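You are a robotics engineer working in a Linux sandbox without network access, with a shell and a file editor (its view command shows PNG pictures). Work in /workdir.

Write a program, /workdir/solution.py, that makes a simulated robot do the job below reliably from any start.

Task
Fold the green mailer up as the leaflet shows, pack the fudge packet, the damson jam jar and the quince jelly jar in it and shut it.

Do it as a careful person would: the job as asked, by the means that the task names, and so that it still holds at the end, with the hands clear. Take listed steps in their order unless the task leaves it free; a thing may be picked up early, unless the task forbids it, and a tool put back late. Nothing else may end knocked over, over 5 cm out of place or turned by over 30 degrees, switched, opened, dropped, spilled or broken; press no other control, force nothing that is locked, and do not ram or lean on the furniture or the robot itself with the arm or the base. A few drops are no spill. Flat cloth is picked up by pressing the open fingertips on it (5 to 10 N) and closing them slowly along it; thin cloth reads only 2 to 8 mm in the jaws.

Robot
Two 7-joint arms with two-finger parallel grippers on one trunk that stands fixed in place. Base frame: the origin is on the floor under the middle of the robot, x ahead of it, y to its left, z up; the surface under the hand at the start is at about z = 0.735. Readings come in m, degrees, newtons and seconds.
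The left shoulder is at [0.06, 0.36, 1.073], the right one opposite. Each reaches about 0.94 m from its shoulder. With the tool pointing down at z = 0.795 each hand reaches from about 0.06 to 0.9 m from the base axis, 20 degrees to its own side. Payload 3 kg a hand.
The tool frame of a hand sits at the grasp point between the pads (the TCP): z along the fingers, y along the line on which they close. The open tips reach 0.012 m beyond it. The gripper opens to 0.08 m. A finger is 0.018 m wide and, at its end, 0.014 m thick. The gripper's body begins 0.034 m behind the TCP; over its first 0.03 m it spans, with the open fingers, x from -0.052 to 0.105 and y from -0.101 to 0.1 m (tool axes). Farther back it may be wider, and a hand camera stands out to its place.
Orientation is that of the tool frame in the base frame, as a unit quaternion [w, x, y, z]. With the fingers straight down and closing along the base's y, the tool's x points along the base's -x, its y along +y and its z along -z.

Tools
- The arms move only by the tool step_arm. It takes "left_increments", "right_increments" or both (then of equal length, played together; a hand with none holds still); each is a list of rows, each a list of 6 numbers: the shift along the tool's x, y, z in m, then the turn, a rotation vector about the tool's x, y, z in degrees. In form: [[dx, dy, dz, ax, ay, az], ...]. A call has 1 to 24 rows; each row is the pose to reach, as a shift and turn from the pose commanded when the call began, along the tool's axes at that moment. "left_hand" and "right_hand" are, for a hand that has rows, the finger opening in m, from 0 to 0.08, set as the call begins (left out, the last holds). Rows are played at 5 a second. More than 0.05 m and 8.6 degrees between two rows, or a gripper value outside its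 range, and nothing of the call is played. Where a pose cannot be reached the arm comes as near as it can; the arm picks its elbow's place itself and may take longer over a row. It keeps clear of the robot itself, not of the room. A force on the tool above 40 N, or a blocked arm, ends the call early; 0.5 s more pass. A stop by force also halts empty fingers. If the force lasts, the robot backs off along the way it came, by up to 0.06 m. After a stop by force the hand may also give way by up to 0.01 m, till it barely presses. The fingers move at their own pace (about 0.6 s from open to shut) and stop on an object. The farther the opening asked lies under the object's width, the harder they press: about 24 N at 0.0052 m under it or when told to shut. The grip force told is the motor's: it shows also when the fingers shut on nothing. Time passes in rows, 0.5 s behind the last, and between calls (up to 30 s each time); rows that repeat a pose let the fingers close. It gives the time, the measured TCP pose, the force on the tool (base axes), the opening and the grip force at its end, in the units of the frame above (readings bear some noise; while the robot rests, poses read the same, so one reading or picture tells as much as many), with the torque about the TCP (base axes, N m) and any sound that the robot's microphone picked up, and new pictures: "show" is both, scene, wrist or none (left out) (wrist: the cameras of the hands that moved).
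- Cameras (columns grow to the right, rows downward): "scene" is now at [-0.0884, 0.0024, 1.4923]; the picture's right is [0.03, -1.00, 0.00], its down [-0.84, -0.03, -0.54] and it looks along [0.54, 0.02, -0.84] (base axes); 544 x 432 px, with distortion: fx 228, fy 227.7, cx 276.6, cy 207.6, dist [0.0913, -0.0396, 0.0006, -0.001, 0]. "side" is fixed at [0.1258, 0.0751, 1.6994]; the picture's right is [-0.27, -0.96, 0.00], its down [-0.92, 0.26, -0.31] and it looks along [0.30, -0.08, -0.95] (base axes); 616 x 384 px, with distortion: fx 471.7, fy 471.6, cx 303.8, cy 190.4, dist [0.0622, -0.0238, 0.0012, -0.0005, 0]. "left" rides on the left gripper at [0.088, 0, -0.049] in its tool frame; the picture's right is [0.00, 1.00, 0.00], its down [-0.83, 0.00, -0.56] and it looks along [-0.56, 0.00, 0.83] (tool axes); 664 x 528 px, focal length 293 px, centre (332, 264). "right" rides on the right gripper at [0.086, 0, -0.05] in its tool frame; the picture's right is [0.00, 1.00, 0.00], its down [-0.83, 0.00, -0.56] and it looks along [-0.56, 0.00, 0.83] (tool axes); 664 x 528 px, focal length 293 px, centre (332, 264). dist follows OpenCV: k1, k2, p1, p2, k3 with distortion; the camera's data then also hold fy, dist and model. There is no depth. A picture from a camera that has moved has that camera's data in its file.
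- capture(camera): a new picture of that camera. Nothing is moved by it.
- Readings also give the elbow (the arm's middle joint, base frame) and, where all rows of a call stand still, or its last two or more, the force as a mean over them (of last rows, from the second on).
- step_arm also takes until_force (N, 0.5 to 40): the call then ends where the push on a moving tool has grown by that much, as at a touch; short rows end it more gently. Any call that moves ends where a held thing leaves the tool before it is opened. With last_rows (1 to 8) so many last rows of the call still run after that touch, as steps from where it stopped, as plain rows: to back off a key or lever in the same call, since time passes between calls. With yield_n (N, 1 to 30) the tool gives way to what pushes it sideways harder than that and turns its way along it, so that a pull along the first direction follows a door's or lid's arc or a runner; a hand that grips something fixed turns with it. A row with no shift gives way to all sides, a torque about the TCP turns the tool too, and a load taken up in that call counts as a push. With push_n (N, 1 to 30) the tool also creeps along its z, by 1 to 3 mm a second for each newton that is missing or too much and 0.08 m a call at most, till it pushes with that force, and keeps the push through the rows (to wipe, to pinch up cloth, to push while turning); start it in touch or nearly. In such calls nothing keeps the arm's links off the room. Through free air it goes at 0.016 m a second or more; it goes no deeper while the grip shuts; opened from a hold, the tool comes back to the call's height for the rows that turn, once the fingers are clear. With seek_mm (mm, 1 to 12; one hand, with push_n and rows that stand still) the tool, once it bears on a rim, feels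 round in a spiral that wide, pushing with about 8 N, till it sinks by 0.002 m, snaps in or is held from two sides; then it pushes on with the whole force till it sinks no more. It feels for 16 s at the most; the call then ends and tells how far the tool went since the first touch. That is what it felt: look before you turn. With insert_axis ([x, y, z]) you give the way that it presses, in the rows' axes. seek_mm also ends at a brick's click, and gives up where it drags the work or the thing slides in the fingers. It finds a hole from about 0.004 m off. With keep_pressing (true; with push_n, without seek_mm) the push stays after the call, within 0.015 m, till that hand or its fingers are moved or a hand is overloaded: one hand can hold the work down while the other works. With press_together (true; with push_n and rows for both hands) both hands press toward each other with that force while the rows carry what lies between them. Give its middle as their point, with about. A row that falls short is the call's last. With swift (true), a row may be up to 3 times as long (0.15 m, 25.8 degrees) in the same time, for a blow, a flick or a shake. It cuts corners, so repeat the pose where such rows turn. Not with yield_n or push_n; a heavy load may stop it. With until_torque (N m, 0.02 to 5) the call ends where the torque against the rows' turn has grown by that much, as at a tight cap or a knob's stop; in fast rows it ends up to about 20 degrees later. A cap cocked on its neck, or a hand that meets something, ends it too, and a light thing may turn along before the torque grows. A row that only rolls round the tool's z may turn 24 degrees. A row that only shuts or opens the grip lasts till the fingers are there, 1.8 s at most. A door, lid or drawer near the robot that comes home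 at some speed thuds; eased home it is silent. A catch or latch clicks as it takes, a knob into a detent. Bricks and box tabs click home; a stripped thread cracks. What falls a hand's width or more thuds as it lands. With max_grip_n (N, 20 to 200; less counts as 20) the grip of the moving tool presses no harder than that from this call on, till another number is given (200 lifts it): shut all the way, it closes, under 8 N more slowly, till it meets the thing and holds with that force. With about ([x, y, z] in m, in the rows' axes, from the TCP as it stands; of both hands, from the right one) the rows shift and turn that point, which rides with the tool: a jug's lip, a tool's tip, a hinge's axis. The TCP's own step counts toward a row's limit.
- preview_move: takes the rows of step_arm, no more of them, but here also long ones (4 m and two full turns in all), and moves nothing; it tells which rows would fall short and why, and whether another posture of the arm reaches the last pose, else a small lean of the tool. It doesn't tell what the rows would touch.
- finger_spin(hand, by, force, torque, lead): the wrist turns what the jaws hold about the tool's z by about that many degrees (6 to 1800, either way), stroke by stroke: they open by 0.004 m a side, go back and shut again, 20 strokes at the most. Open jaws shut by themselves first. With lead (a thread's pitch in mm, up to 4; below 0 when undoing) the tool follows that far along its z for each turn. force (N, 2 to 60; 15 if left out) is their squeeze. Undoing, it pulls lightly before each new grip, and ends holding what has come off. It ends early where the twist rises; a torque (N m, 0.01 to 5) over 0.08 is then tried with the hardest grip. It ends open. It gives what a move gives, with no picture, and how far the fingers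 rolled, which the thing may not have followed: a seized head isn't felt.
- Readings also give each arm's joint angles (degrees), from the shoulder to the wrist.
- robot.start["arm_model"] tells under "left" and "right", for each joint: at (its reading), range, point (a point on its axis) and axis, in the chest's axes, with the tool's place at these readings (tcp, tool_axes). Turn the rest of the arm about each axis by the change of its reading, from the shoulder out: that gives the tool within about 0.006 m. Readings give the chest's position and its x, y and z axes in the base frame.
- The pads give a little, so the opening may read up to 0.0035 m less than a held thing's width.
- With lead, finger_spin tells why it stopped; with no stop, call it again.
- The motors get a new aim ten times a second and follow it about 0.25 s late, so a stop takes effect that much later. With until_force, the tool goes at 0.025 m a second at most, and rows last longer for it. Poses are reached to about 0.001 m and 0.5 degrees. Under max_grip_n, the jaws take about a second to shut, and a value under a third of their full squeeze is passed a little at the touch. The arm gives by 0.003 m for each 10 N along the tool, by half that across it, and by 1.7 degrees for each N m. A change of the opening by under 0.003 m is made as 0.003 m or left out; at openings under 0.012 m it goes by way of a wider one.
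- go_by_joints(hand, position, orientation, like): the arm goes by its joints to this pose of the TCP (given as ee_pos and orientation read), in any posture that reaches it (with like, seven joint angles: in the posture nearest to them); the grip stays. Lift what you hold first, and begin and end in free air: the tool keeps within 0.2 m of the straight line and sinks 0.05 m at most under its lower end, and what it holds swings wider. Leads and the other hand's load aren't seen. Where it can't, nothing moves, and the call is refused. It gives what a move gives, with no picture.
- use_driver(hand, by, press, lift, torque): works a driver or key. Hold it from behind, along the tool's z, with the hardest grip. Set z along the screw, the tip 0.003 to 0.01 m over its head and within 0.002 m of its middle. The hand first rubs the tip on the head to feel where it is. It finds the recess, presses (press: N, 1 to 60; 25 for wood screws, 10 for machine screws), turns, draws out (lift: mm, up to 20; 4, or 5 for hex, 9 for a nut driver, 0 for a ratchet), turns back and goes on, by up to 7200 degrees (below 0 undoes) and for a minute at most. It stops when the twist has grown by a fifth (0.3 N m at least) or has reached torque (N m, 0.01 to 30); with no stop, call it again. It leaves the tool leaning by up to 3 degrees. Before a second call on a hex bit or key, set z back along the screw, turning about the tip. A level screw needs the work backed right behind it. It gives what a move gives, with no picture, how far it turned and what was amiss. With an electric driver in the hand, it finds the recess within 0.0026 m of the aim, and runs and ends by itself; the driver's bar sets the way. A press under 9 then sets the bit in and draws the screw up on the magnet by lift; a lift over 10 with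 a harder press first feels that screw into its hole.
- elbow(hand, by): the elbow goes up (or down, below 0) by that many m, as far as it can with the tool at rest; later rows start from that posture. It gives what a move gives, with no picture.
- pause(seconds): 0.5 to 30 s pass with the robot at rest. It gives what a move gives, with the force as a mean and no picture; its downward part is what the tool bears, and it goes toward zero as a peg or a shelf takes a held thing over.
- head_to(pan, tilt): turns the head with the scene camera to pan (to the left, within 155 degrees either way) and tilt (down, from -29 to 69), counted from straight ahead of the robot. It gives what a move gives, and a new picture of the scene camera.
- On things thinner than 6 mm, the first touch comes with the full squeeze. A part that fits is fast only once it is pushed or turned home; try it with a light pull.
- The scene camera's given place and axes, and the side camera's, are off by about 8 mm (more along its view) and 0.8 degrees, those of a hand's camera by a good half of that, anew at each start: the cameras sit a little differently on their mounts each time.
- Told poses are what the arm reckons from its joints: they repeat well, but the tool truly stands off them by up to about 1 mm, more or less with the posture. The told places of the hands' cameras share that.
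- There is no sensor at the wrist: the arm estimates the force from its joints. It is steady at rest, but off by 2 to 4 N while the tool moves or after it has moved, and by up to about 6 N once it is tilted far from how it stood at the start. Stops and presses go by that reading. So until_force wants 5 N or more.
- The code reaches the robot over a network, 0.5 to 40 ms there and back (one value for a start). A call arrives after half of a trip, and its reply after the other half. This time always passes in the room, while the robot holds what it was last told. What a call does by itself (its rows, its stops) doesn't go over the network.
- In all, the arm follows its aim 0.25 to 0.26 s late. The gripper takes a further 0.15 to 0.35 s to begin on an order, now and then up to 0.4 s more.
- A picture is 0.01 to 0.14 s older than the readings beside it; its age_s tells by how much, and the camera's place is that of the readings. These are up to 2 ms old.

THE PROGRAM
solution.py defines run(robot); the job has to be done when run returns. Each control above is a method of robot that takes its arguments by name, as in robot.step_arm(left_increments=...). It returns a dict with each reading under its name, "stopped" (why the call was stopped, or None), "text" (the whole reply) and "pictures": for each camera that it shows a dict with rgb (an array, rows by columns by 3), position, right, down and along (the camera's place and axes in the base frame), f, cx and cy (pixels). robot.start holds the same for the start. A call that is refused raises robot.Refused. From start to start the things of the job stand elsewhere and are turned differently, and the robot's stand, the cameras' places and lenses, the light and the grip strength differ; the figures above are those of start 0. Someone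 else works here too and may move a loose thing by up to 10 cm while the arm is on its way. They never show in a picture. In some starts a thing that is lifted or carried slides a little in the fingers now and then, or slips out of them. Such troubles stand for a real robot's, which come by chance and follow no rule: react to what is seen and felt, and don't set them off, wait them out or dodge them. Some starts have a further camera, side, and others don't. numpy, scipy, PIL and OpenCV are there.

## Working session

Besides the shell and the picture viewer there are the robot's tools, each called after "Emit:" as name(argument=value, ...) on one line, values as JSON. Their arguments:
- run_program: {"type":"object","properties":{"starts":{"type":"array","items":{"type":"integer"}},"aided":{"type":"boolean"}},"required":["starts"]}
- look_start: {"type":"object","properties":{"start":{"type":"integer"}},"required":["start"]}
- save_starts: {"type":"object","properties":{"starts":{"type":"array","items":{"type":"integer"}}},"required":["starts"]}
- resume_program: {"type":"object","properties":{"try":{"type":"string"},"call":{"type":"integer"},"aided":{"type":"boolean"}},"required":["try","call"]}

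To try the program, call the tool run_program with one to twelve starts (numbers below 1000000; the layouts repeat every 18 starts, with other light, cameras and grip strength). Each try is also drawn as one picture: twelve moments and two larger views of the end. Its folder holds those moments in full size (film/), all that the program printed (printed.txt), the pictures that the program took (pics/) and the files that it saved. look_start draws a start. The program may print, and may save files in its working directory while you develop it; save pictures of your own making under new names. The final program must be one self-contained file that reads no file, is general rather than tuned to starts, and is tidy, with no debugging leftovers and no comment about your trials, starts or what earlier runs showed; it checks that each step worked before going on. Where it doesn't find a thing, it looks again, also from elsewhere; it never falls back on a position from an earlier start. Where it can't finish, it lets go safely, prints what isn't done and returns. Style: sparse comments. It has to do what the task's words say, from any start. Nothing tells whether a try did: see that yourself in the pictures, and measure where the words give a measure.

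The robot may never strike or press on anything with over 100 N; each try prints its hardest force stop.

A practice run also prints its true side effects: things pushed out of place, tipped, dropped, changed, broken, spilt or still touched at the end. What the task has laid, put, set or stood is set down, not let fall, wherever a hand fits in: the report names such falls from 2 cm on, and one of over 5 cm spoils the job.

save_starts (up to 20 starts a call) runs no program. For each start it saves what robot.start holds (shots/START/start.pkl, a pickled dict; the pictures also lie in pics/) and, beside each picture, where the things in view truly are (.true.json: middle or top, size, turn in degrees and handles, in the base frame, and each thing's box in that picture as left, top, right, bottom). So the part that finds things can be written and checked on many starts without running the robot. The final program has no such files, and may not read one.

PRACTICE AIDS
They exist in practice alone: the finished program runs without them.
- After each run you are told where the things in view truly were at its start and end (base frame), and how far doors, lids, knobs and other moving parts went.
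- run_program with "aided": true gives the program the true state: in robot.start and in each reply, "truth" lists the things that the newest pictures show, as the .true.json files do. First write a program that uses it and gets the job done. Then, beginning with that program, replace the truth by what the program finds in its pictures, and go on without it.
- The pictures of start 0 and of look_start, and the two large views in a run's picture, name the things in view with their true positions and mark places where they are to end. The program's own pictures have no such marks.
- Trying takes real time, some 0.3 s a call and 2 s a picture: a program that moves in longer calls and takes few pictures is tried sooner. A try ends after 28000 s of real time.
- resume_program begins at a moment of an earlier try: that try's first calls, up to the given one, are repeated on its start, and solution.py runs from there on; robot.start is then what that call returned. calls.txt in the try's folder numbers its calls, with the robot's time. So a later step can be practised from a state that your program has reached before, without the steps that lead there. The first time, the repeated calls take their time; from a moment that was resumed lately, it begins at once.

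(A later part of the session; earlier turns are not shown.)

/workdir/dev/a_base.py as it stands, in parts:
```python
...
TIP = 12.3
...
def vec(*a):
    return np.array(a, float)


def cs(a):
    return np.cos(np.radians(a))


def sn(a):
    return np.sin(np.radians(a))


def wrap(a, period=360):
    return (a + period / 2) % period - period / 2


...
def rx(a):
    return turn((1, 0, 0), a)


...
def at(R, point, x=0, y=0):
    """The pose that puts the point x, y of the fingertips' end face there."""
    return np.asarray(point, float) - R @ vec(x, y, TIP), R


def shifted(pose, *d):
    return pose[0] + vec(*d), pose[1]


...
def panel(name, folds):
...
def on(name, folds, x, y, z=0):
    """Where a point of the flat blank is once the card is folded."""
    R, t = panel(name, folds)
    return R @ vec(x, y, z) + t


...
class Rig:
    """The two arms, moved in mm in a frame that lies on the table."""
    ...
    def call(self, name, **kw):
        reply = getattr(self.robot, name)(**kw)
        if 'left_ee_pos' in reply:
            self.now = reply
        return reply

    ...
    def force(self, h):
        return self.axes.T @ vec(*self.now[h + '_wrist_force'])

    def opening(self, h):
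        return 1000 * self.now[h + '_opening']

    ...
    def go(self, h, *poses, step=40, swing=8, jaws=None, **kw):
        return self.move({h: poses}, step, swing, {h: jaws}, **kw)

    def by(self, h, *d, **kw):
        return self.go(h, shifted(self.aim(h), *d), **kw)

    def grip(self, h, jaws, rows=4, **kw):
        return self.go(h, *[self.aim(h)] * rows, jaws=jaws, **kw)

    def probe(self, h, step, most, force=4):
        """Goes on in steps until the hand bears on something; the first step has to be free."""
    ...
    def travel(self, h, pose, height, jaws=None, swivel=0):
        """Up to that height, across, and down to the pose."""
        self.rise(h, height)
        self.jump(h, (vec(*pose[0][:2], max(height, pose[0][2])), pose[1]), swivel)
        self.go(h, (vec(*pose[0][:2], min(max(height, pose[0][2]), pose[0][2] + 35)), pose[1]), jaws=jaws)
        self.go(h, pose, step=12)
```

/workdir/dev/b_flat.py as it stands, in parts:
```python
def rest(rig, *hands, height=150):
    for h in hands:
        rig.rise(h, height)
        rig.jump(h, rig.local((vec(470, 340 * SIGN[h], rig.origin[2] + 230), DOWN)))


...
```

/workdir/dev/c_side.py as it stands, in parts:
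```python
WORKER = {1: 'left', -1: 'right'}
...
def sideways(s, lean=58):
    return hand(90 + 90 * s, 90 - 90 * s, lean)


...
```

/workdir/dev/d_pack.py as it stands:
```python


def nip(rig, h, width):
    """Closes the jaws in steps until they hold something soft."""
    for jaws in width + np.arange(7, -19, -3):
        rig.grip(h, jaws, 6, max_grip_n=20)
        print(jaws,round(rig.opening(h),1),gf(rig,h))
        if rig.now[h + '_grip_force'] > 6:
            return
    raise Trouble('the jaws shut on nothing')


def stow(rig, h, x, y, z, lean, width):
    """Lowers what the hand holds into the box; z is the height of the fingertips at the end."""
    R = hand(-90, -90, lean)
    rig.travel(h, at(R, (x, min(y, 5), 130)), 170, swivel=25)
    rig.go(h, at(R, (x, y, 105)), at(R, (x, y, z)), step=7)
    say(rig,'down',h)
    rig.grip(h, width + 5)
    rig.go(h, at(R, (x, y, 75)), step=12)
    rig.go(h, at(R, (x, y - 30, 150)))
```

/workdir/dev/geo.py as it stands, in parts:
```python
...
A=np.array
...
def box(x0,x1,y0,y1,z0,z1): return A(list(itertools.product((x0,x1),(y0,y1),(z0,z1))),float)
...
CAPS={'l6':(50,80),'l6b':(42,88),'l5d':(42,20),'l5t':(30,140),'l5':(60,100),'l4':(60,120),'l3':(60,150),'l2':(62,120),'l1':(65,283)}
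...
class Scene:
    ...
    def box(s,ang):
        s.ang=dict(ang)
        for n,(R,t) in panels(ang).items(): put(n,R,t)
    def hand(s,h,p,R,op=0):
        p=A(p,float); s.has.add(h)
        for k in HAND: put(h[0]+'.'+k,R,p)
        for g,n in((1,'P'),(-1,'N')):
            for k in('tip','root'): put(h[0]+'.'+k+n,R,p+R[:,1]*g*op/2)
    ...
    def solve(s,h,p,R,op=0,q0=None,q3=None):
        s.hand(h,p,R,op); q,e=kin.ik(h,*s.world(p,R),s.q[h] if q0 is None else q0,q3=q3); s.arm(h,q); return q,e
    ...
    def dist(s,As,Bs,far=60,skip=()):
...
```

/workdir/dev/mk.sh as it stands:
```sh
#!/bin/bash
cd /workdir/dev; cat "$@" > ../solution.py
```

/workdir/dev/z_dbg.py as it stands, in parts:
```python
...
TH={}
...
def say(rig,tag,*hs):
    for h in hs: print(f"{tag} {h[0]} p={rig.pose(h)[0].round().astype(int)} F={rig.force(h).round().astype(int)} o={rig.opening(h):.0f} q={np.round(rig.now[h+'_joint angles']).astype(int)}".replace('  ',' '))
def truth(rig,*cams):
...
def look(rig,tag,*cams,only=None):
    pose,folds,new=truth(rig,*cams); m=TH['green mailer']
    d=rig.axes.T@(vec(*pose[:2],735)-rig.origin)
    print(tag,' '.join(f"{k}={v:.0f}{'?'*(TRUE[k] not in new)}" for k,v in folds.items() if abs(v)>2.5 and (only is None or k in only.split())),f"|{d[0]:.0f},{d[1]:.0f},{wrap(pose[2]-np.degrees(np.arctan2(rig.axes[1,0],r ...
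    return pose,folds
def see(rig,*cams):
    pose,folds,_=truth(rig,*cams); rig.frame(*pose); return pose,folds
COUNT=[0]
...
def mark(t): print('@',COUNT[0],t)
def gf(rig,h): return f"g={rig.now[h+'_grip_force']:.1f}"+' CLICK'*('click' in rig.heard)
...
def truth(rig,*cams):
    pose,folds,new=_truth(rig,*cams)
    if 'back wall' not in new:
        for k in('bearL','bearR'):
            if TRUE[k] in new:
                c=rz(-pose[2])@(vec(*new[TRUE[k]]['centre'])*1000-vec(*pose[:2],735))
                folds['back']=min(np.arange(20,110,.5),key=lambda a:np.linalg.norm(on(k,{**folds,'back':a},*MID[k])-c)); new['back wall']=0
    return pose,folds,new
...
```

View /workdir/runs/115_start4/film.png

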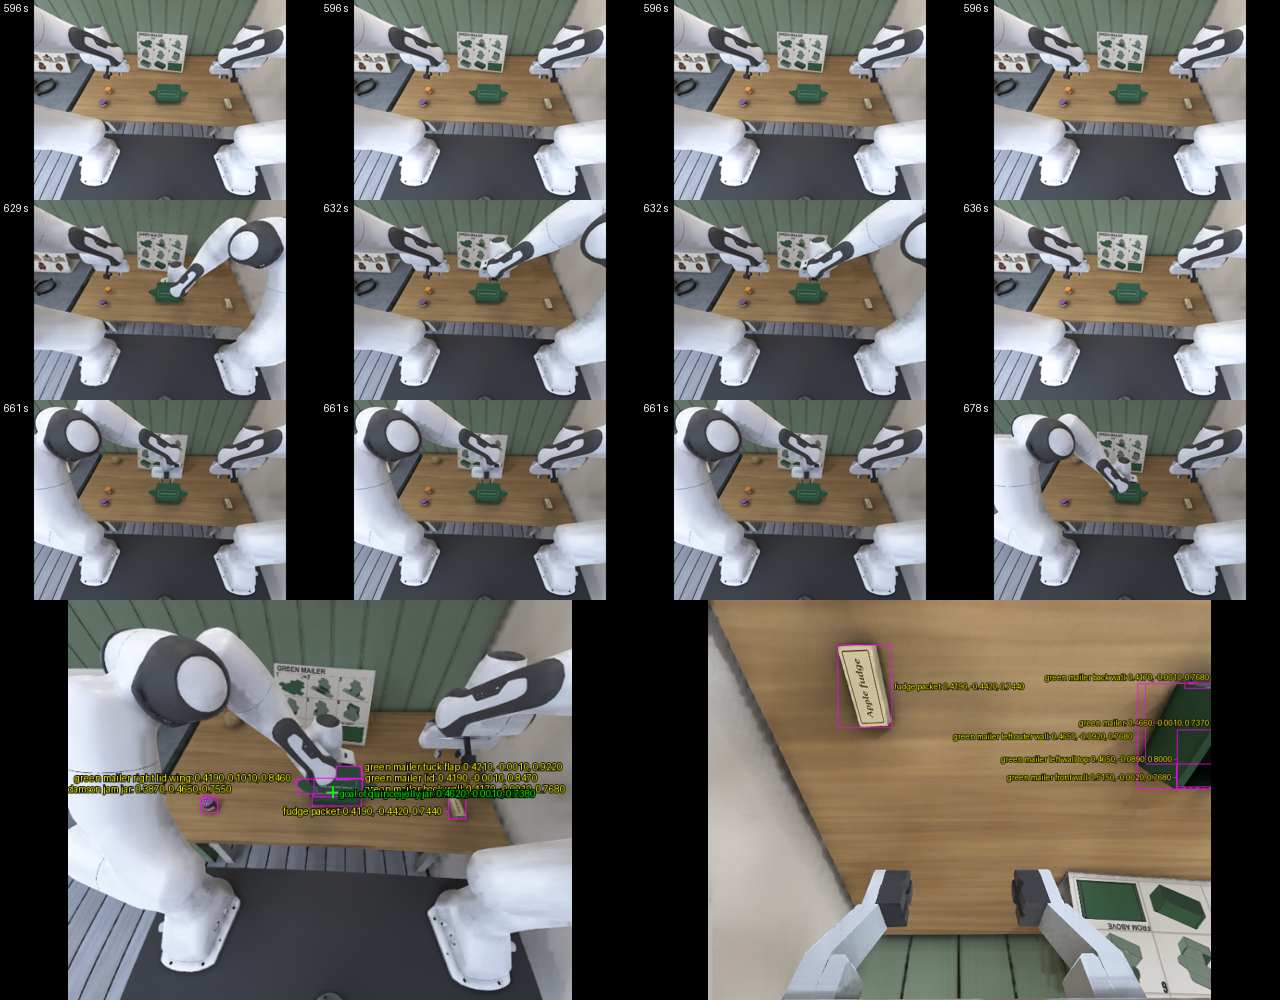

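```bash
cd /workdir/dev; cat t10.py; cat kin.py; cat rect.py
```

```text
from geo import *
exec(open('c_side.py').read())
for cx in (.43,.47,.51):
  s=Scene(cx,0,90)
  for back in (80,92):
    s.box(dict(front=88,back=back,outL=90,topL=70,inL=110,fearL=90,bearL=90))
    out=[]
    for tilt,y,z in((3,-14,23),(10,0,25),(10,-15,25),(16,0,27),(16,-10,27),(22,0,29),(22,10,29),(22,-18,29)):
        for sw in (25,):
            q,e=s.solve('right',*straddle(-1,87.4,z,0,y,tilt),10,q0=A([5,33,sw,122,-7,47,-147.]),q3=sw)
            d=s.dist(s.parts('right'),['lid','flap','wingL','back'])
            out.append(f'{tilt},{y}:{d[0]:.0f}{(d[1] or "")[1:]}')
    print(cx,back,*out)
import numpy as np,pickle
from a_base import *
A=np.array; Rot=Rotation
ST=pickle.load(open('/workdir/shots/0/start.pkl','rb'))
LO=A([-164,-99,-164,6,-164,-33,-209.]);HI=A([164,99,164,174,164,179,119.])
def rot(ax,a):
    K=A([[0,-ax[2],ax[1]],[ax[2],0,-ax[0]],[-ax[1],ax[0],0]]); return np.eye(3)+np.sin(a)*K+(1-np.cos(a))*K@K
MOD={h:{k:A(v,float) for k,v in ST['arm_model'][h].items()} for h in('left','right')}
def fk(h,q,full=False):
    m=MOD[h]; R=np.eye(3); t=A([0,0,1.073]); P=[];X=[]
    for i in range(7):
        ax=m['axis'][i]/np.linalg.norm(m['axis'][i]); p=R@m['point'][i]+t; a=R@ax; P.append(p);X.append(a)
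        Q=rot(a,np.radians(q[i]-m['at'][i])); R=Q@R; t=Q@(t-p)+p
    p=R@m['tcp']+t; T=R@m['tool_axes'].T
    return (p,T,A(P),A(X)) if full else (p,T)
def ik(h,p,R,q0,it=60,q3=None):
    q=A(q0,float)
    for _ in range(it):
        c,T,P,X=fk(h,q,True)
        e=np.r_[p-c,.3*Rot.from_matrix(R@T.T).as_rotvec()]
        J=np.vstack([np.cross(X,c-P).T,.3*X.T])
        if q3 is not None: J[:,2]=0; q[2]=q3
        if np.linalg.norm(e)<2e-4: break
        d=np.degrees(J.T@np.linalg.solve(J@J.T+1e-4*np.eye(6),e)); d*=min(1,15/np.abs(d).max())
        q=np.clip(q+d,LO,HI)
    return q,np.linalg.norm(e)
if __name__=='__main__':
    for h,q in(('right',[36,25,8,147,-24,8,62]),('right',[-10,-80,127,150,93,34,-138]),('left',[24,46,15,101,7,53,-144])):
        p,T,P,X=fk(h,q,True); print(p.round(3),T.round(2).tolist(),P.round(3).tolist())
import json,cv2,numpy as np,sys
from a_base import *
A=np.array; Rot=Rotation
def load(f):
    c=json.load(open(f+'.json')); c['bgr']=cv2.imread(f+'.png'); return c
def proj(c,P):
    d=P-A(c['position']); x=d@A(c['right']); y=d@A(c['down']); z=d@A(c['along'])
    x=x/z;y=y/z
    if 'dist' in c:
        k1,k2,p1,p2,k3=c['dist']; r=x*x+y*y; g=1+k1*r+k2*r*r+k3*r**3
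        x,y=x*g+2*p1*x*y+p2*(r+2*x*x),y*g+p1*(r+2*y*y)+2*p2*x*y
    return np.stack([c['cx']+c['f']*x,c['cy']+c.get('fy',c['f'])*y],-1)
if __name__=='__main__':
    c=load('../runs/002_start2/pics/001_right')
    s=3
    X,Y=np.meshgrid(np.arange(-240,240,1/s),np.arange(280,-130,-1/s))
    P=A([.464,-.002,.738])+np.stack([X,Y,0*X],-1)/1000@rz(-85).T
    uv=proj(c,P).astype(np.float32)
    im=cv2.remap(c['bgr'],uv[...,0],uv[...,1],cv2.INTER_CUBIC)
    for x in range(-240,240,20):
        cv2.line(im,((x+240)*s,0),((x+240)*s,20),(0,0,0));cv2.putText(im,str(x),((x+240)*s,35),0,.45,(0,0,0))
        for y in range(-120,280,20): cv2.circle(im,((x+240)*s,(280-y)*s),1,(0,0,255),-1)
    for y in range(-120,280,20): cv2.putText(im,str(y),(0,(280-y)*s),0,.45,(0,0,0))
    cv2.imwrite('/tmp/a.png',im)
```

```bash
cd /workdir/dev; cat > t11.py <<'E'
from geo import *
for cx in (.43,.466,.51):
  s=Scene(cx,0,90)
  s.box(dict(front=89,back=89,outL=90,topL=90,inL=90,fearL=90,bearL=90,outR=90,topR=90,inR=90,fearR=90,bearR=90))
  for x,y,z,tilt in((-32,-6,23,0),(-32,-6,24,6),(-32,-6,26,12),(32,-6,23,0),(-32,-23,27,12),(-32,-23,31,22),(-16,20,31,22)):
    out=[]
    for sw in (-25,0,25,45,65):
        q,e=s.solve('right',*at(hand(-90,-90,tilt),(x,y,z)),48,q0=A([5,33,sw,122,-7,47,-147.]),q3=sw)
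        d=s.dist(['r.'+k for k in CAPS],['lid','flap','wingL','back'])
        out.append(f'{sw}:{d[0]:.0f}{(d[1] or "")[1:]}'+'!'*(e>1e-3))
    print(cx,x,y,tilt,*out)
E
python3 t11.py
```

```text
Traceback (most recent call last):
  File "/workdir/dev/t11.py", line 10, in <module>
    out.append(f'{sw}:{d[0]:.0f}{(d[1] or "")[1:]}'+'!'*(e>1e-3))
                                                    ~~~^^~~~~~~~
TypeError: can't multiply sequence by non-int of type 'numpy.bool'
```

```bash
cd /workdir/dev; sed -i "s/'!'\*(e>1e-3)/'!'*int(e>1e-3)/" t11.py; python3 t11.py
```

```text
0.43 -32 -6 0 -25:-15.l6b 0:-13.l6 25:-6.l6 45:2.l6 65:10.l6
0.43 -32 -6 6 -25:-14.l6 0:-14.l6 25:-9.l6 45:-2.l6 65:8.l6
0.43 -32 -6 12 -25:-4.l6 0:-4.l6 25:-4.l6 45:1.l6 65:12.l6
0.43 32 -6 0 -25:-18.l6 0:-23.l6 25:-23.l6 45:-23.l6 65:-23.l6
0.43 -32 -23 12 -25:1.l6 0:0.l6 25:0.l6 45:4.l6 65:17.l6
0.43 -32 -23 22 -25:35.l6 0:32.l6 25:30.l6 45:31.l6 65:41.l6
0.43 -16 20 22 -25:10.l6 0:10.l6 25:10.l6 45:10.l6 65:14.l6
0.466 -32 -6 0 -25:-15.l6b 0:-14.l6 25:-8.l6 45:-0.l6 65:6.l6
0.466 -32 -6 6 -25:-14.l6 0:-14.l6 25:-10.l6 45:-4.l6 65:5.l6
0.466 -32 -6 12 -25:-4.l6 0:-4.l6 25:-4.l6 45:-0.l6 65:8.l6
0.466 32 -6 0 -25:-18.l6 0:-23.l6 25:-23.l6 45:-23.l6 65:-23.l6
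0.466 -32 -23 12 -25:2.l6 0:0.l6 25:0.l6 45:3.l6 65:13.l6
0.466 -32 -23 22 -25:35.l6 0:32.l6 25:30.l6 45:31.l6 65:39.l6
0.466 -16 20 22 -25:10.l6 0:10.l6 25:10.l6 45:10.l6 65:13.l6
0.51 -32 -6 0 -25:-15.l6b 0:-14.l6 25:-10.l6 45:-4.l6 65:2.l6
0.51 -32 -6 6 -25:-14.l6 0:-14.l6 25:-11.l6 45:-5.l6 65:1.l6
0.51 -32 -6 12 -25:-4.l6 0:-4.l6 25:-4.l6 45:-2.l6 65:5.l6
0.51 32 -6 0 -25:-17.l6 0:-23.l6 25:-23.l6 45:-23.l6 65:-23.l6
0.51 -32 -23 12 -25:2.l6 0:0.l6 25:0.l6 45:1.l6 65:9.l6
0.51 -32 -23 22 -25:35.l6 0:32.l6 25:30.l6 45:31.l6 65:36.l6
0.51 -16 20 22 -25:10.l6 0:10.l6 25:10.l6 45:10.l6 65:11.l6
```

```bash
cd /workdir/dev; cat > m8.py <<'E'
def where(rig,k):
    x=TH[k]; print(k,(rig.axes.T@(vec(*x['centre'])*1000-rig.origin)).round(),round(wrap(x['yaw']-90,180)),x['tilt'])
def run(robot):
    rig=Rig(robot); COUNT[0]=460; see(rig,'left','right','scene'); h='left'
    for k,x,y,z,lean in(('damson jam jar',16,20,29,22),('quince jelly jar',32,-23,29,22)):
        see(rig,'left','right','scene'); p=rig.axes.T@(vec(*TH[k]['centre'])*1000-rig.origin)
        rig.travel(h,at(hand(-90,-90,lean),(*p[:2],z)),150,70); rig.grip(h,0,6); print(rig.opening(h),gf(rig,h)); truth(rig,h); where(rig,k)
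        for d,step in((10,5),(40,10),(70,20)): rig.by(h,0,0,d,step=step); print(rig.opening(h),end=' '); truth(rig,h); where(rig,k)
        stow(rig,h,x,y,z+3.5,lean,43); look(rig,'jar',h,'scene',only=''); where(rig,k)
    rest(rig,h); look(rig,'packed','left','right','scene',only='lid'); mark('packed')
E
./mk.sh a_base.py z_dbg.py b_flat.py c_side.py d_pack.py m8.py
```

```text
(no output)
```

Emit:
resume_program(try="112_start4", call=460, aided=true)

```text
start 4: the program ran to its end; ended at 653 s after 55 calls; force stops 0; side effects: treat fudge broken; picture: runs/116_start4/film.png
truly, at the start (base frame, m): green mailer middle [0.458, 0.042, 0.736], turned 40.0 degrees; fudge packet middle [0.344, -0.242, 0.744], turned 117.0 degrees; green mailer inside top [0.455, 0.046, 0.738], turned 40.0 degrees; damson jam jar middle [0.414, 0.286, 0.755], turned -87.0 degrees; quince jelly jar middle [0.563, 0.285, 0.755], turned -8.0 degrees; green mailer left front ear middle [0.424, -0.088, 0.736], turned to -0.0 degrees (shut 90.0, open 0.0); green mailer left outer wall middle [0.363, -0.036, 0.736], turned to -0.0 degrees (shut 90.0, open 0.0); green mailer left wall top middle [0.336, -0.058, 0.736], turned to -0.0 degrees (shut 90.0, open 0.0); green mailer left inner wall middle [0.31, -0.079, 0.736], turned to -0.0 degrees (shut 90.0, open 0.0); green mailer front wall middle [0.509, -0.019, 0.736], turned to 0.0 degrees (shut 90.0, open 0.0); green mailer right inner wall middle [0.605, 0.164, 0.736], turned to -0.0 degrees (shut 90.0, open 0.0); green mailer left back ear middle [0.324, 0.034, 0.736], turned to 0.0 degrees (shut 90.0, open 0.0); green mailer right wall top middle [0.579, 0.143, 0.736], turned to -0.0 degrees (shut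 90.0, open 0.0); green mailer right lid wing middle [0.435, 0.23, 0.736], turned to 0.0 degrees (shut 90.0, open 0.0); green mailer right back ear middle [0.491, 0.173, 0.736], turned to 0.0 degrees (shut 90.0, open 0.0); green mailer back wall middle [0.406, 0.105, 0.736], turned to -0.0 degrees (shut 90.0, open 0.0)
truly, at the end (base frame, m): green mailer middle [0.466, -0.003, 0.736], turned 90.0 degrees; fudge packet middle [0.42, -0.44, 0.744], turned -180.0 degrees; quince jelly jar middle [0.489, 0.029, 0.758], turned -10.0 degrees; green mailer left lid wing middle [0.416, -0.105, 0.847], turned to -0.0 degrees (shut 90.0, open 0.0); green mailer right lid wing middle [0.415, 0.099, 0.846], turned to -0.1 degrees (shut 90.0, open 0.0); green mailer left wall top middle [0.467, -0.09, 0.8], turned to 78.3 degrees (shut 90.0, open 0.0); green mailer right wall top middle [0.466, 0.085, 0.799], turned to 90.5 degrees (shut 90.0, open 0.0); green mailer left outer wall middle [0.467, -0.094, 0.768], turned to 89.7 degrees (shut 90.0, open 0.0); green mailer left inner wall middle [0.467, -0.087, 0.77], turned to 100.9 degrees (shut 90.0, open 0.0); green mailer right outer wall middle [0.466, 0.088, 0.768], turned to 89.6 degrees (shut 90.0, open 0.0); green mailer tuck flap middle [0.414, -0.003, 0.922], turned to 0.1 degrees (shut 90.0, open 0.0); green mailer lid middle [0.416, -0.003, 0.847], turned to -0.5 degrees (shut 90.0, open 0.0); green mailer front wall middle [0.516, -0.003, 0.768], turned to 89.4 degrees (shut 90.0, open 0.0); green mailer back wall middle [0.417, -0.003, 0.768], turned to 89.3 degrees (shut 90.0, open 0.0)
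truly, parts that move: green mailer left front ear turns from 90 (shut) to 0 (open) degrees: -0 at the start, -0 to 89.4 on the way, 89.4 at the end; green mailer left outer wall turns from 90 (shut) to 0 (open) degrees: -0 at the start, -0 to 89.7 on the way, 89.7 at the end; green mailer left wall top turns from 90 (shut) to 0 (open) degrees: -0 at the start, -0 to 78.3 on the way, 78.3 at the end; green mailer left inner wall turns from 90 (shut) to 0 (open) degrees: -0 at the start, -0 to 100.9 on the way, 100.9 at the end; green mailer front wall turns from 90 (shut) to 0 (open) degrees: 0 at the start, 0 to 89.4 on the way, 89.4 at the end; green mailer right inner wall turns from 90 (shut) to 0 (open) degrees: -0 at the start, -0 to 88.9 on the way, 88.9 at the end; green mailer left back ear turns from 90 (shut) to 0 (open) degrees: 0 at the start, 0 to 0 on the way, 0 at the end; green mailer right wall top turns from 90 (shut) to 0 (open) degrees: -0 at the start, -0 to 90.5 on the way, 90.5 at the end
42.0 g=36.0
damson jam jar [473.  83.  20.] 3 0
42.0 damson jam jar [473.  83.  30.] 3 0
42.0 damson jam jar [473.  83.  70.] 3 0
42.0 damson jam jar [473.  83. 140.] 3 0
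down l p=[16 16 45] F=[0 0 1] o=42 q=[ 15  35  23 118  0  47 -143]
jar  |-0,0,-0.1 
damson jam jar [16. 19. 23.] 3 0
41.6 g=35.6
quince jelly jar [474. -35.  20.] 81 0
41.6 quince jelly jar [474. -35.  30.] 81 0
41.6 quince jelly jar [474. -35.  70.] 81 0
41.6 quince jelly jar [474. -35. 140.] 81 0
down l p=[ 31 -27 46] F=[1 2 6] o=42 q=[ 12  38  23 112  -3  51 -145]
jar  |0,-0,0.1 
quince jelly jar [ 32. -23.  23.] 80 0
packed  |0,-0,0.1 
@ 515 packed
```

```bash
cd /workdir/dev; cat > e_shut.py <<'E'


LID = vec(0, 50, 0)


def hold_wing(rig, s):
    R = sideways(s, 75)
    rig.travel(WORKER[s], at(R, LID + (s * 170, 0, 130)), 200, 36, 25)
    rig.go(WORKER[s], at(R, LID + (s * 104, 0, 118)), step=12)
    rig.grip(WORKER[s], 0)


def crease(rig, h, R, hinge, outward, name):
    """The front finger carries a tab round its hinge, then the jaws squeeze it toward the lid."""
    def pose(a, gap=0):
        along, normal = outward * cs(a) - vec(0, sn(a), 0), outward * sn(a) + vec(0, cs(a), 0)
        return at(R, hinge + 38 * along + normal * (1.5 + gap + 7 * abs(cs(a))) + vec(0, 37, 0))

    rig.travel(h, shifted(pose(0, 14), *(45 * outward)), 240, 60, 25)
    rig.go(h, pose(0, 14), *map(pose, range(10, 121, 10)), step=8)
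    look(rig,'120',h,'scene',only=ONLY); say(rig,'',h)
    rig.go(h, at(R, hinge - 28 * outward + vec(0, -5, 0)), step=5)
    for jaws in (44, 34, 26, 20, 14, 9):
        rig.go(h, *[at(R, hinge - 28 * outward + vec(0, max(-5 - (60 - jaws) / 2, 2 - jaws / 2), 0))] * 3, jaws=jaws, step=5)
        look(rig,f'{jaws} {rig.opening(h):.1f} {gf(rig,h)} {rig.force(h).round()}',h,'scene',only=ONLY)
        if rig.now[h + '_grip_force'] > 15:
            break
    rig.call('pause', seconds=10)


def uncrease(rig, h, outward):
    rig.grip(h, 60)
    rig.by(h, *(70 * outward), step=15)
E
cat > m9.py <<'E'
ONLY='lid flap wingL wingR back'
def run(robot):
    rig=Rig(robot); COUNT[0]=515; see(rig,'left','right','scene')
    hold_wing(rig,-1); look(rig,'held','right','scene',only=ONLY); mark('held')
    crease(rig,'left',hand(0,0,10),LID+(15,0,159),vec(0,0,1),'flap'); uncrease(rig,'left',vec(0,0,1)); rest(rig,'left'); look(rig,'flap','left','scene',only=ONLY); mark('flap')
    crease(rig,'left',sideways(1,80),LID+(79.6,0,116),vec(1,0,0),'wingR'); uncrease(rig,'left',vec(1,0,0)); look(rig,'wing','left','scene',only=ONLY); mark('wing')
    rig.call('pause',seconds=20); look(rig,'later','left','scene',only=ONLY)
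E
./mk.sh a_base.py z_dbg.py b_flat.py c_side.py d_pack.py e_shut.py m9.py
```

```text
(no output)
```

Emit:
resume_program(try="116_start4", call=515, aided=true)

```text
start 4: the program ran to its end; ended at 750 s after 79 calls; force stops 0; side effects: treat fudge broken; treat box left dust is still touched; picture: runs/117_start4/film.png
truly, at the start (base frame, m): green mailer middle [0.458, 0.042, 0.736], turned 40.0 degrees; fudge packet middle [0.344, -0.242, 0.744], turned 117.0 degrees; green mailer inside top [0.455, 0.046, 0.738], turned 40.0 degrees; damson jam jar middle [0.414, 0.286, 0.755], turned -87.0 degrees; quince jelly jar middle [0.563, 0.285, 0.755], turned -8.0 degrees; green mailer left front ear middle [0.424, -0.088, 0.736], turned to -0.0 degrees (shut 90.0, open 0.0); green mailer left outer wall middle [0.363, -0.036, 0.736], turned to -0.0 degrees (shut 90.0, open 0.0); green mailer left wall top middle [0.336, -0.058, 0.736], turned to -0.0 degrees (shut 90.0, open 0.0); green mailer left inner wall middle [0.31, -0.079, 0.736], turned to -0.0 degrees (shut 90.0, open 0.0); green mailer front wall middle [0.509, -0.019, 0.736], turned to 0.0 degrees (shut 90.0, open 0.0); green mailer right inner wall middle [0.605, 0.164, 0.736], turned to -0.0 degrees (shut 90.0, open 0.0); green mailer left back ear middle [0.324, 0.034, 0.736], turned to 0.0 degrees (shut 90.0, open 0.0); green mailer right wall top middle [0.579, 0.143, 0.736], turned to -0.0 degrees (shut 90.0, open 0.0); green mailer right lid wing middle [0.435, 0.23, 0.736], turned to 0.0 degrees (shut 90.0, open 0.0); green mailer right back ear middle [0.491, 0.173, 0.736], turned to 0.0 degrees (shut 90.0, open 0.0); green mailer back wall middle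 [0.406, 0.105, 0.736], turned to -0.0 degrees (shut 90.0, open 0.0)
truly, at the end (base frame, m): green mailer middle [0.502, -0.048, 0.737], turned 54.0 degrees; fudge packet middle [0.42, -0.44, 0.744], turned -180.0 degrees; green mailer inside top [0.499, -0.046, 0.738], turned 54.0 degrees; damson jam jar middle [0.497, -0.024, 0.758], turned -123.0 degrees; quince jelly jar middle [0.542, -0.034, 0.758], turned -44.0 degrees; green mailer left lid wing middle [0.416, -0.106, 0.847], turned to 36.6 degrees (shut 90.0, open 0.0); green mailer left wall top middle [0.45, -0.118, 0.8], turned to 78.0 degrees (shut 90.0, open 0.0); green mailer left inner wall middle [0.452, -0.115, 0.77], turned to 101.2 degrees (shut 90.0, open 0.0); green mailer left outer wall middle [0.448, -0.121, 0.768], turned to 89.7 degrees (shut 90.0, open 0.0); green mailer left front ear middle [0.472, -0.135, 0.767], turned to 89.4 degrees (shut 90.0, open 0.0); green mailer lid middle [0.463, -0.019, 0.847], turned to 0.2 degrees (shut 90.0, open 0.0); green mailer tuck flap middle [0.486, -0.036, 0.889], turned to 99.6 degrees (shut 90.0, open 0.0); green mailer right lid wing middle [0.513, 0.067, 0.847], turned to -30.6 degrees (shut 90.0, open 0.0); green mailer back wall middle [0.463, -0.019, 0.768], turned to 90.3 degrees (shut 90.0, open 0.0); green mailer front wall middle [0.541, -0.077, 0.768], turned to 89.5 degrees (shut 90.0, open 0.0); green mailer right back ear middle [0.532, 0.039, 0.766], turned to 89.4 degrees (shut 90.0, open 0.0)
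truly, parts that move: green mailer left front ear turns from 90 (shut) to 0 (open) degrees: -0 at the start, -0 to 89.4 on the way, 89.4 at the end; green mailer left outer wall turns from 90 (shut) to 0 (open) degrees: -0 at the start, -0 to 89.7 on the way, 89.7 at the end; green mailer left wall top turns from 90 (shut) to 0 (open) degrees: -0 at the start, -0 to 78.3 on the way, 78 at the end; green mailer left inner wall turns from 90 (shut) to 0 (open) degrees: -0 at the start, -0 to 101.2 on the way, 101.2 at the end; green mailer front wall turns from 90 (shut) to 0 (open) degrees: 0 at the start, 0 to 89.5 on the way, 89.5 at the end; green mailer right inner wall turns from 90 (shut) to 0 (open) degrees: -0 at the start, -0 to 89.2 on the way, 89.2 at the end; green mailer left back ear turns from 90 (shut) to 0 (open) degrees: 0 at the start, 0 to 89.4 on the way, 89.4 at the end; green mailer right wall top turns from 90 (shut) to 0 (open) degrees: -0 at the start, -0 to 90.5 on the way, 90.1 at the end
held back=89 |-0,1,-0.4 
@ 525 held
120 back=90 flap=126 wingL=7 |-5,-6,-6.4 
 l p=[ 17 50 160] F=[-2 -1 7] o=60 q=[ 22  7 22 143 12 24 -57]
44 43.9 g=0.5 [-0. -0.  3.] back=90 flap=132 |-1,0,-1.7 
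34 34.7 g=2.9 [1. 1. 3.] back=90 flap=133 |-0,2,-0.1 
  MSG stopped in row 3 (left hand): the held thing left the tool; the commanded pose is now the measured one
  l p=[ 18 39 144] F=[ 1 -1 0] o=25 q=[ 22 10 21 141 10 22 -57]
  r p=[-116  51 121] F=[0 0 4] o=3 q=[-18 20 28 149 92 65 13]
26 25.3 g=2.3 [ 0. -0.  1.] back=90 flap=143 |-0,2,-0.5 
  MSG stopped in row 3 (left hand): the held thing left the tool; the commanded pose is now the measured one
  l p=[ 18 42 144] F=[ 1 -2 3] o=20 q=[ 22 10 21 142 10 22 -57]
  r p=[-116  51 121] F=[0 0 4] o=3 q=[-18 20 28 149 92 65 13]
20 20.2 g=1.9 [2. 1. 5.] back=90 flap=149 |-1,2,-0.8 
14 13.8 g=2.2 [1. 2. 5.] back=90 flap=160 |-1,2,-1.1 
  MSG stopped in row 3 (left hand): the held thing left the tool; the commanded pose is now the measured one
  l p=[ 17 48 143] F=[2 2 2] o=6 q=[ 22 10 21 143 10 22 -56]
  r p=[-117  51 121] F=[1 1 4] o=3 q=[-18 20 28 149 92 65 14]
9 9.2 g=3.2 [0. 0. 2.] back=90 flap=167 |-1,2,-0.4 
flap back=90 flap=100 |0,4,0.5 
@ 560 flap
120 back=91 flap=100 wingL=18 |-24,-18,-17.9 
 l p=[ 84 48 118] F=[14 -4 3] o=60 q=[-14 25 28 147 100 67  9]
44 44.5 g=0.1 [3. 0. 2.] back=91 flap=100 wingL=37 wingR=-57 |-46,-35,-36.9 
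34 34.5 g=0.0 [3. 0. 1.] back=91 flap=100 wingL=37 wingR=-57 |-46,-35,-37.0 
26 26.5 g=0.0 [ 2. -0.  1.] back=91 flap=100 wingL=37 wingR=-57 |-46,-35,-37.1 
20 20.5 g=0.2 [ 1. -1.  1.] back=90 flap=100 wingL=37 wingR=-57 |-46,-35,-37.1 
14 14.5 g=0.0 [ 1. -1.  2.] back=90 flap=100 wingL=37 wingR=-59 |-46,-35,-37.0 
9 8.9 g=0.1 [ 1. -1.  1.] back=90 flap=100 wingL=37 wingR=-58 |-46,-35,-37.0 
wing back=90 flap=100 wingL=37 wingR=-31 |-45,-35,-36.9 
@ 591 wing
later back=90 flap=100 wingL=37 wingR=-31 |-45,-35,-36.8
```

```bash
cd /workdir/dev; cat > e_shut.py <<'E'


LID = vec(0, 50, 0)


def above(s, lean=0):
    return rx(lean) @ hand(90 - 90 * s, 90 - 90 * s, 10)


def hold_flap(rig, s):
    h = WORKER[s]
    rig.travel(h, at(above(s), LID + (0, 0, 185)), 250, 40, 25)
    rig.grip(h, 0)


def swing(R, hinge, outward, a, jaws, gap=0):
    """The pose in which the front finger has carried a tab round its hinge by that angle."""
    along, normal = outward * cs(a) - vec(0, sn(a), 0), outward * sn(a) + vec(0, cs(a), 0)
    return at(R, hinge + 38 * along + normal * (1.5 + gap + 7 * abs(cs(a))) + vec(0, jaws / 2 + 7, 0))


def crease_wing(rig, s, last):
    """One finger carries the wing round, then the jaws squeeze it toward the lid until it keeps a right angle."""
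    h, R, hinge, outward = WORKER[s], sideways(s, 86), LID + (s * 79.6, 0, 112), vec(s, 0, 0)
    start = swing(R, hinge, outward, 0, 60, 14)
    rig.travel(h, shifted(start, s * 50, 0, 0), 200, 60, 25)
    rig.go(h, start, *[swing(R, hinge, outward, a, 60) for a in range(10, 121, 10)], step=8)
    look(rig,'120',h,'scene',only=ONLY); say(rig,'',h)
    rig.go(h, at(R, hinge + (-28 * s, -5, 0)), step=5)
    for jaws in (44, 30, 20, 10, 0):
        if jaws >= last:
            rig.go(h, *[at(R, hinge + (-28 * s, max(jaws / 2 - 35, min(2 - jaws / 2, -1.5)), 0))] * 3, jaws=jaws, step=5)
            look(rig,f'{jaws} {rig.opening(h):.1f} {gf(rig,h)} {rig.force(h).round()}',h,'scene',only=ONLY)


def leave_wing(rig, s):
    rig.grip(WORKER[s], 60)
    rig.by(WORKER[s], s * 90, 0, 0, step=15)
    rest(rig, WORKER[s])


def vee(s, lid, flap, jaws, x=0):
    """The pose in which one fingertip bears on the lid and the other on the flap."""
    R, folds = above(s, lid / 2), {'back': 89.5, 'lid': lid, 'flap': flap}
    ridge, across = on('lid', folds, x, 206.6), R[:, 1] * np.sign(R[1, 1])
    normals = -np.array([panel(k, folds)[0][1:, 2] for k in ('lid', 'flap')])
    yz = np.linalg.solve(normals, 1.5 - jaws / 2 * (normals @ across[1:]) * (1, -1))
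    return at(R, ridge + (0, *yz))


def shut(rig, s):
    h, R, hinge, up = WORKER[s], above(s), LID + (-15 * s, 0, 159), vec(0, 0, 1)
    rig.grip(h, 60)
    rig.by(h, 0, 0, 45, step=15)
    start = swing(R, hinge, up, 0, 60, 12)
    rig.go(h, shifted(start, 0, 0, 35), start, step=15)
    rig.go(h, *[swing(R, hinge, up, a, 60) for a in range(10, 111, 10)], step=8)
    look(rig,'110',h,'scene',only=ONLY); say(rig,'',h)
    rig.go(h, *[vee(s, 0, 113, 36, -15 * s)] * 3, jaws=36, step=5)
    look(rig,'V',h,'scene',only=ONLY); say(rig,'',h)
    leave_wing(rig, -s)
    look(rig,'V',h,'scene',only=ONLY); mark('V')
    for a,b in((0,20),(20,40),(40,52),(52,62)):
        rig.go(h, *[vee(s, l, 113, 36, -15 * s) for l in np.linspace(a, b, 6)], step=6)
        look(rig,f'L{b} {gf(rig,h)} {rig.force(h).round()}',h,'scene',only=ONLY)
    mark('in')
E
cat > m9.py <<'E'
ONLY='lid flap wingL wingR back'
def run(robot):
    rig=Rig(robot); COUNT[0]=515; see(rig,'left','right','scene')
    hold_flap(rig,-1); crease_wing(rig,1,20); rig.call('pause',seconds=10); leave_wing(rig,1); rig.grip('right',40); rig.by('right',0,0,60); rest(rig,'right')
    look(rig,'R','left','scene',only=ONLY); see(rig,'left','right','scene'); mark('R')
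    hold_flap(rig,1); crease_wing(rig,-1,0); mark('L')
    shut(rig,1)
E
./mk.sh a_base.py z_dbg.py b_flat.py c_side.py d_pack.py e_shut.py m9.py; python3 - <<'E'
exec(open('/workdir/solution.py').read())
for l in(0,20,40,62): p,R=vee(1,l,113,36); print(l,(p+R[:,2]*TIP).round(1))
p,R=swing(above(1),LID+(0,0,159),vec(0,0,1),110,60); print(p+R[:,2]*TIP)
E
```

```text
0 [  0.   33.8 146.4]
20 [  0.    7.9 133.4]
40 [  0.  -11.  113.7]
62 [  0.  -22.7  87.8]
[  0.          49.95980575 149.66253012]
```

Emit:
resume_program(try="116_start4", call=515, aided=true)

```text
start 4: the program ran to its end; ended at 747 s after 91 calls; force stops 0; side effects: treat fudge broken; treat box lid is still touched; treat box flap is still touched; picture: runs/118_start4/film.png
truly, at the start (base frame, m): green mailer middle [0.458, 0.042, 0.736], turned 40.0 degrees; fudge packet middle [0.344, -0.242, 0.744], turned 117.0 degrees; green mailer inside top [0.455, 0.046, 0.738], turned 40.0 degrees; damson jam jar middle [0.414, 0.286, 0.755], turned -87.0 degrees; quince jelly jar middle [0.563, 0.285, 0.755], turned -8.0 degrees; green mailer left front ear middle [0.424, -0.088, 0.736], turned to -0.0 degrees (shut 90.0, open 0.0); green mailer left outer wall middle [0.363, -0.036, 0.736], turned to -0.0 degrees (shut 90.0, open 0.0); green mailer left wall top middle [0.336, -0.058, 0.736], turned to -0.0 degrees (shut 90.0, open 0.0); green mailer left inner wall middle [0.31, -0.079, 0.736], turned to -0.0 degrees (shut 90.0, open 0.0); green mailer front wall middle [0.509, -0.019, 0.736], turned to 0.0 degrees (shut 90.0, open 0.0); green mailer right inner wall middle [0.605, 0.164, 0.736], turned to -0.0 degrees (shut 90.0, open 0.0); green mailer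 left back ear middle [0.324, 0.034, 0.736], turned to 0.0 degrees (shut 90.0, open 0.0); green mailer right wall top middle [0.579, 0.143, 0.736], turned to -0.0 degrees (shut 90.0, open 0.0); green mailer right lid wing middle [0.435, 0.23, 0.736], turned to 0.0 degrees (shut 90.0, open 0.0); green mailer right back ear middle [0.491, 0.173, 0.736], turned to 0.0 degrees (shut 90.0, open 0.0); green mailer back wall middle [0.406, 0.105, 0.736], turned to -0.0 degrees (shut 90.0, open 0.0)
truly, at the end (base frame, m): green mailer middle [0.451, -0.001, 0.736], turned 92.0 degrees; fudge packet middle [0.42, -0.44, 0.744], turned -180.0 degrees; quince jelly jar middle [0.476, 0.032, 0.758], turned -8.0 degrees; green mailer tuck flap middle [0.501, 0.0, 0.812], turned to 90.7 degrees (shut 90.0, open 0.0); green mailer lid middle [0.447, -0.002, 0.819], turned to 65.1 degrees (shut 90.0, open 0.0); green mailer front wall middle [0.5, 0.0, 0.768], turned to 89.5 degrees (shut 90.0, open 0.0); green mailer left lid wing middle [0.458, -0.076, 0.798], turned to 103.0 degrees (shut 90.0, open 0.0); green mailer left wall top middle [0.454, -0.089, 0.8], turned to 78.2 degrees (shut 90.0, open 0.0); green mailer left inner wall middle [0.453, -0.085, 0.77], turned to 101.0 degrees (shut 90.0, open 0.0); green mailer right lid wing middle [0.453, 0.079, 0.797], turned to 89.1 degrees (shut 90.0, open 0.0); green mailer left outer wall middle [0.454, -0.092, 0.768], turned to 89.7 degrees (shut 90.0, open 0.0); green mailer back wall middle [0.403, -0.003, 0.768], turned to 91.2 degrees (shut 90.0, open 0.0); green mailer right wall top middle [0.448, 0.086, 0.8], turned to 90.4 degrees (shut 90.0, open 0.0); green mailer right outer wall middle [0.448, 0.09, 0.768],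 turned to 89.6 degrees (shut 90.0, open 0.0); leaflet middle [0.863, 0.07, 0.868], turned -96.0 degrees
truly, parts that move: green mailer left front ear turns from 90 (shut) to 0 (open) degrees: -0 at the start, -0 to 89.4 on the way, 89.4 at the end; green mailer left outer wall turns from 90 (shut) to 0 (open) degrees: -0 at the start, -0 to 89.7 on the way, 89.7 at the end; green mailer left wall top turns from 90 (shut) to 0 (open) degrees: -0 at the start, -0 to 78.3 on the way, 78.2 at the end; green mailer left inner wall turns from 90 (shut) to 0 (open) degrees: -0 at the start, -0 to 101 on the way, 101 at the end; green mailer front wall turns from 90 (shut) to 0 (open) degrees: 0 at the start, 0 to 89.5 on the way, 89.5 at the end; green mailer right inner wall turns from 90 (shut) to 0 (open) degrees: -0 at the start, -0 to 88.9 on the way, 88.9 at the end; green mailer left back ear turns from 90 (shut) to 0 (open) degrees: 0 at the start, 0 to 89.4 on the way, 89.4 at the end; green mailer right wall top turns from 90 (shut) to 0 (open) degrees: -0 at the start, -0 to 90.5 on the way, 90.4 at the end
120 back=90 wingR=122 |-1,-2,-0.5 
 l p=[ 77 51 113] F=[ 2 -1 1] o=60 q=[ -9 29 22 145 99 74  6]
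44 43.7 g=0.5 [ 0. -1.  1.] back=90 wingR=132 |1,1,-0.1 
30 29.9 g=1.3 [ 0. -2.  1.] back=90 wingR=138 |1,1,-0.0 
20 20.1 g=0.8 [-0. -2.  1.] back=90 wingR=150 |1,0,-0.0 
R back=90 wingR=89 |1,3,0.0 
@ 552 R
120 back=90 wingL=123 wingR=89 |2,-4,0.5 
 r p=[-77 52 113] F=[-2 2 4] o=60 q=[ -7 28 19 145 98 76  6]
44 44.0 g=0.2 [ 1. -0.  2.] back=90 wingL=132 wingR=89 |0,-1,0.2 
30 30.0 g=0.3 [1. 0. 1.] back=90 wingL=139 wingR=89 |0,-0,0.1 
20 20.2 g=0.3 [ 1. -2.  2.] back=90 wingL=150 wingR=89 |0,1,-0.2 
10 9.7 g=0.3 [ 0. -2.  3.] back=90 wingL=168 wingR=89 |0,1,-0.1 
0 5.7 g=35.8 [ 2. -3.  3.] back=90 wingL=172 wingR=89 |1,2,0.7 
@ 579 L
110 back=90 flap=106 wingL=172 wingR=89 |1,3,1.2 
 l p=[-13 49 164] F=[0 2 6] o=59 q=[ 24  9 22 139  9 25 -52]
V back=91 flap=109 wingL=172 wingR=89 |2,6,2.7 
 l p=[-14 34 161] F=[0 6 7] o=37 q=[ 23 11 21 137  8 26 -53]
V back=91 lid=4 flap=108 wingL=103 wingR=89 |2,8,2.0 
@ 594 V
L20 g=2.5 [1. 1. 7.] back=91 lid=21 flap=105 wingL=103 wingR=89 |2,8,2.2 
L40 g=2.3 [ 0. -1.  5.] back=91 lid=41 flap=102 wingL=103 wingR=89 |2,8,2.0 
L52 g=1.7 [-2. -2.  5.] back=91 lid=53 flap=98 wingL=103 wingR=89 |1,8,2.0 
L62 g=1.9 [-0. -2.  3.] back=91 lid=65 flap=91 wingL=103 wingR=89 |1,12,1.5 
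@ 606 in
```

```bash
cd /workdir/dev; cat > m9.py <<'E'
ONLY='lid flap wingL wingR back'
def run(robot):
    rig=Rig(robot); COUNT[0]=594; _,f=see(rig,'left','right','scene'); s=1; h='left'
    for a,b in((8,20),(20,40),(40,52),(52,64)):
        rig.go(h, *[vee(s, l, 114, 36, -15 * s) for l in np.linspace(a, b, 6)], step=6)
        look(rig,f'L{b} {gf(rig,h)} {rig.force(h).round()}',h,'scene',only=ONLY)
    mark('in')
    R=above(s)
    def press(l): return at(R,on('lid',{'back':90,'lid':l},-15,112+58,-1.5)+(0,-27,0))
    rig.go(h,press(68),jaws=54,step=3,swing=5); look(rig,f'68 {rig.force(h).round()}',h,'scene',only=ONLY)
    rig.go(h,press(80),press(88),step=3); look(rig,f'88 {rig.force(h).round()}',h,'scene',only=ONLY)
    rig.by(h,0,0,40,step=10); look(rig,'free',h,'scene',only=ONLY)
    R=hand(-90); rig.go(h,at(R,(0,-32,100)),jaws=0); rig.go(h,at(R,(0,-32,76)),step=6); print(rig.probe(h,(0,0,-2),10,12)); look(rig,'press',h,'scene',only=ONLY)
    rig.call('pause',seconds=30); rig.by(h,0,0,40,step=10); look(rig,'free',h,'scene',only=ONLY); rest(rig,h); rig.call('pause',seconds=30); look(rig,'end',h,'scene',only=ONLY)
E
./mk.sh a_base.py z_dbg.py b_flat.py c_side.py d_pack.py e_shut.py m9.py
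```

```text
(no output)
```

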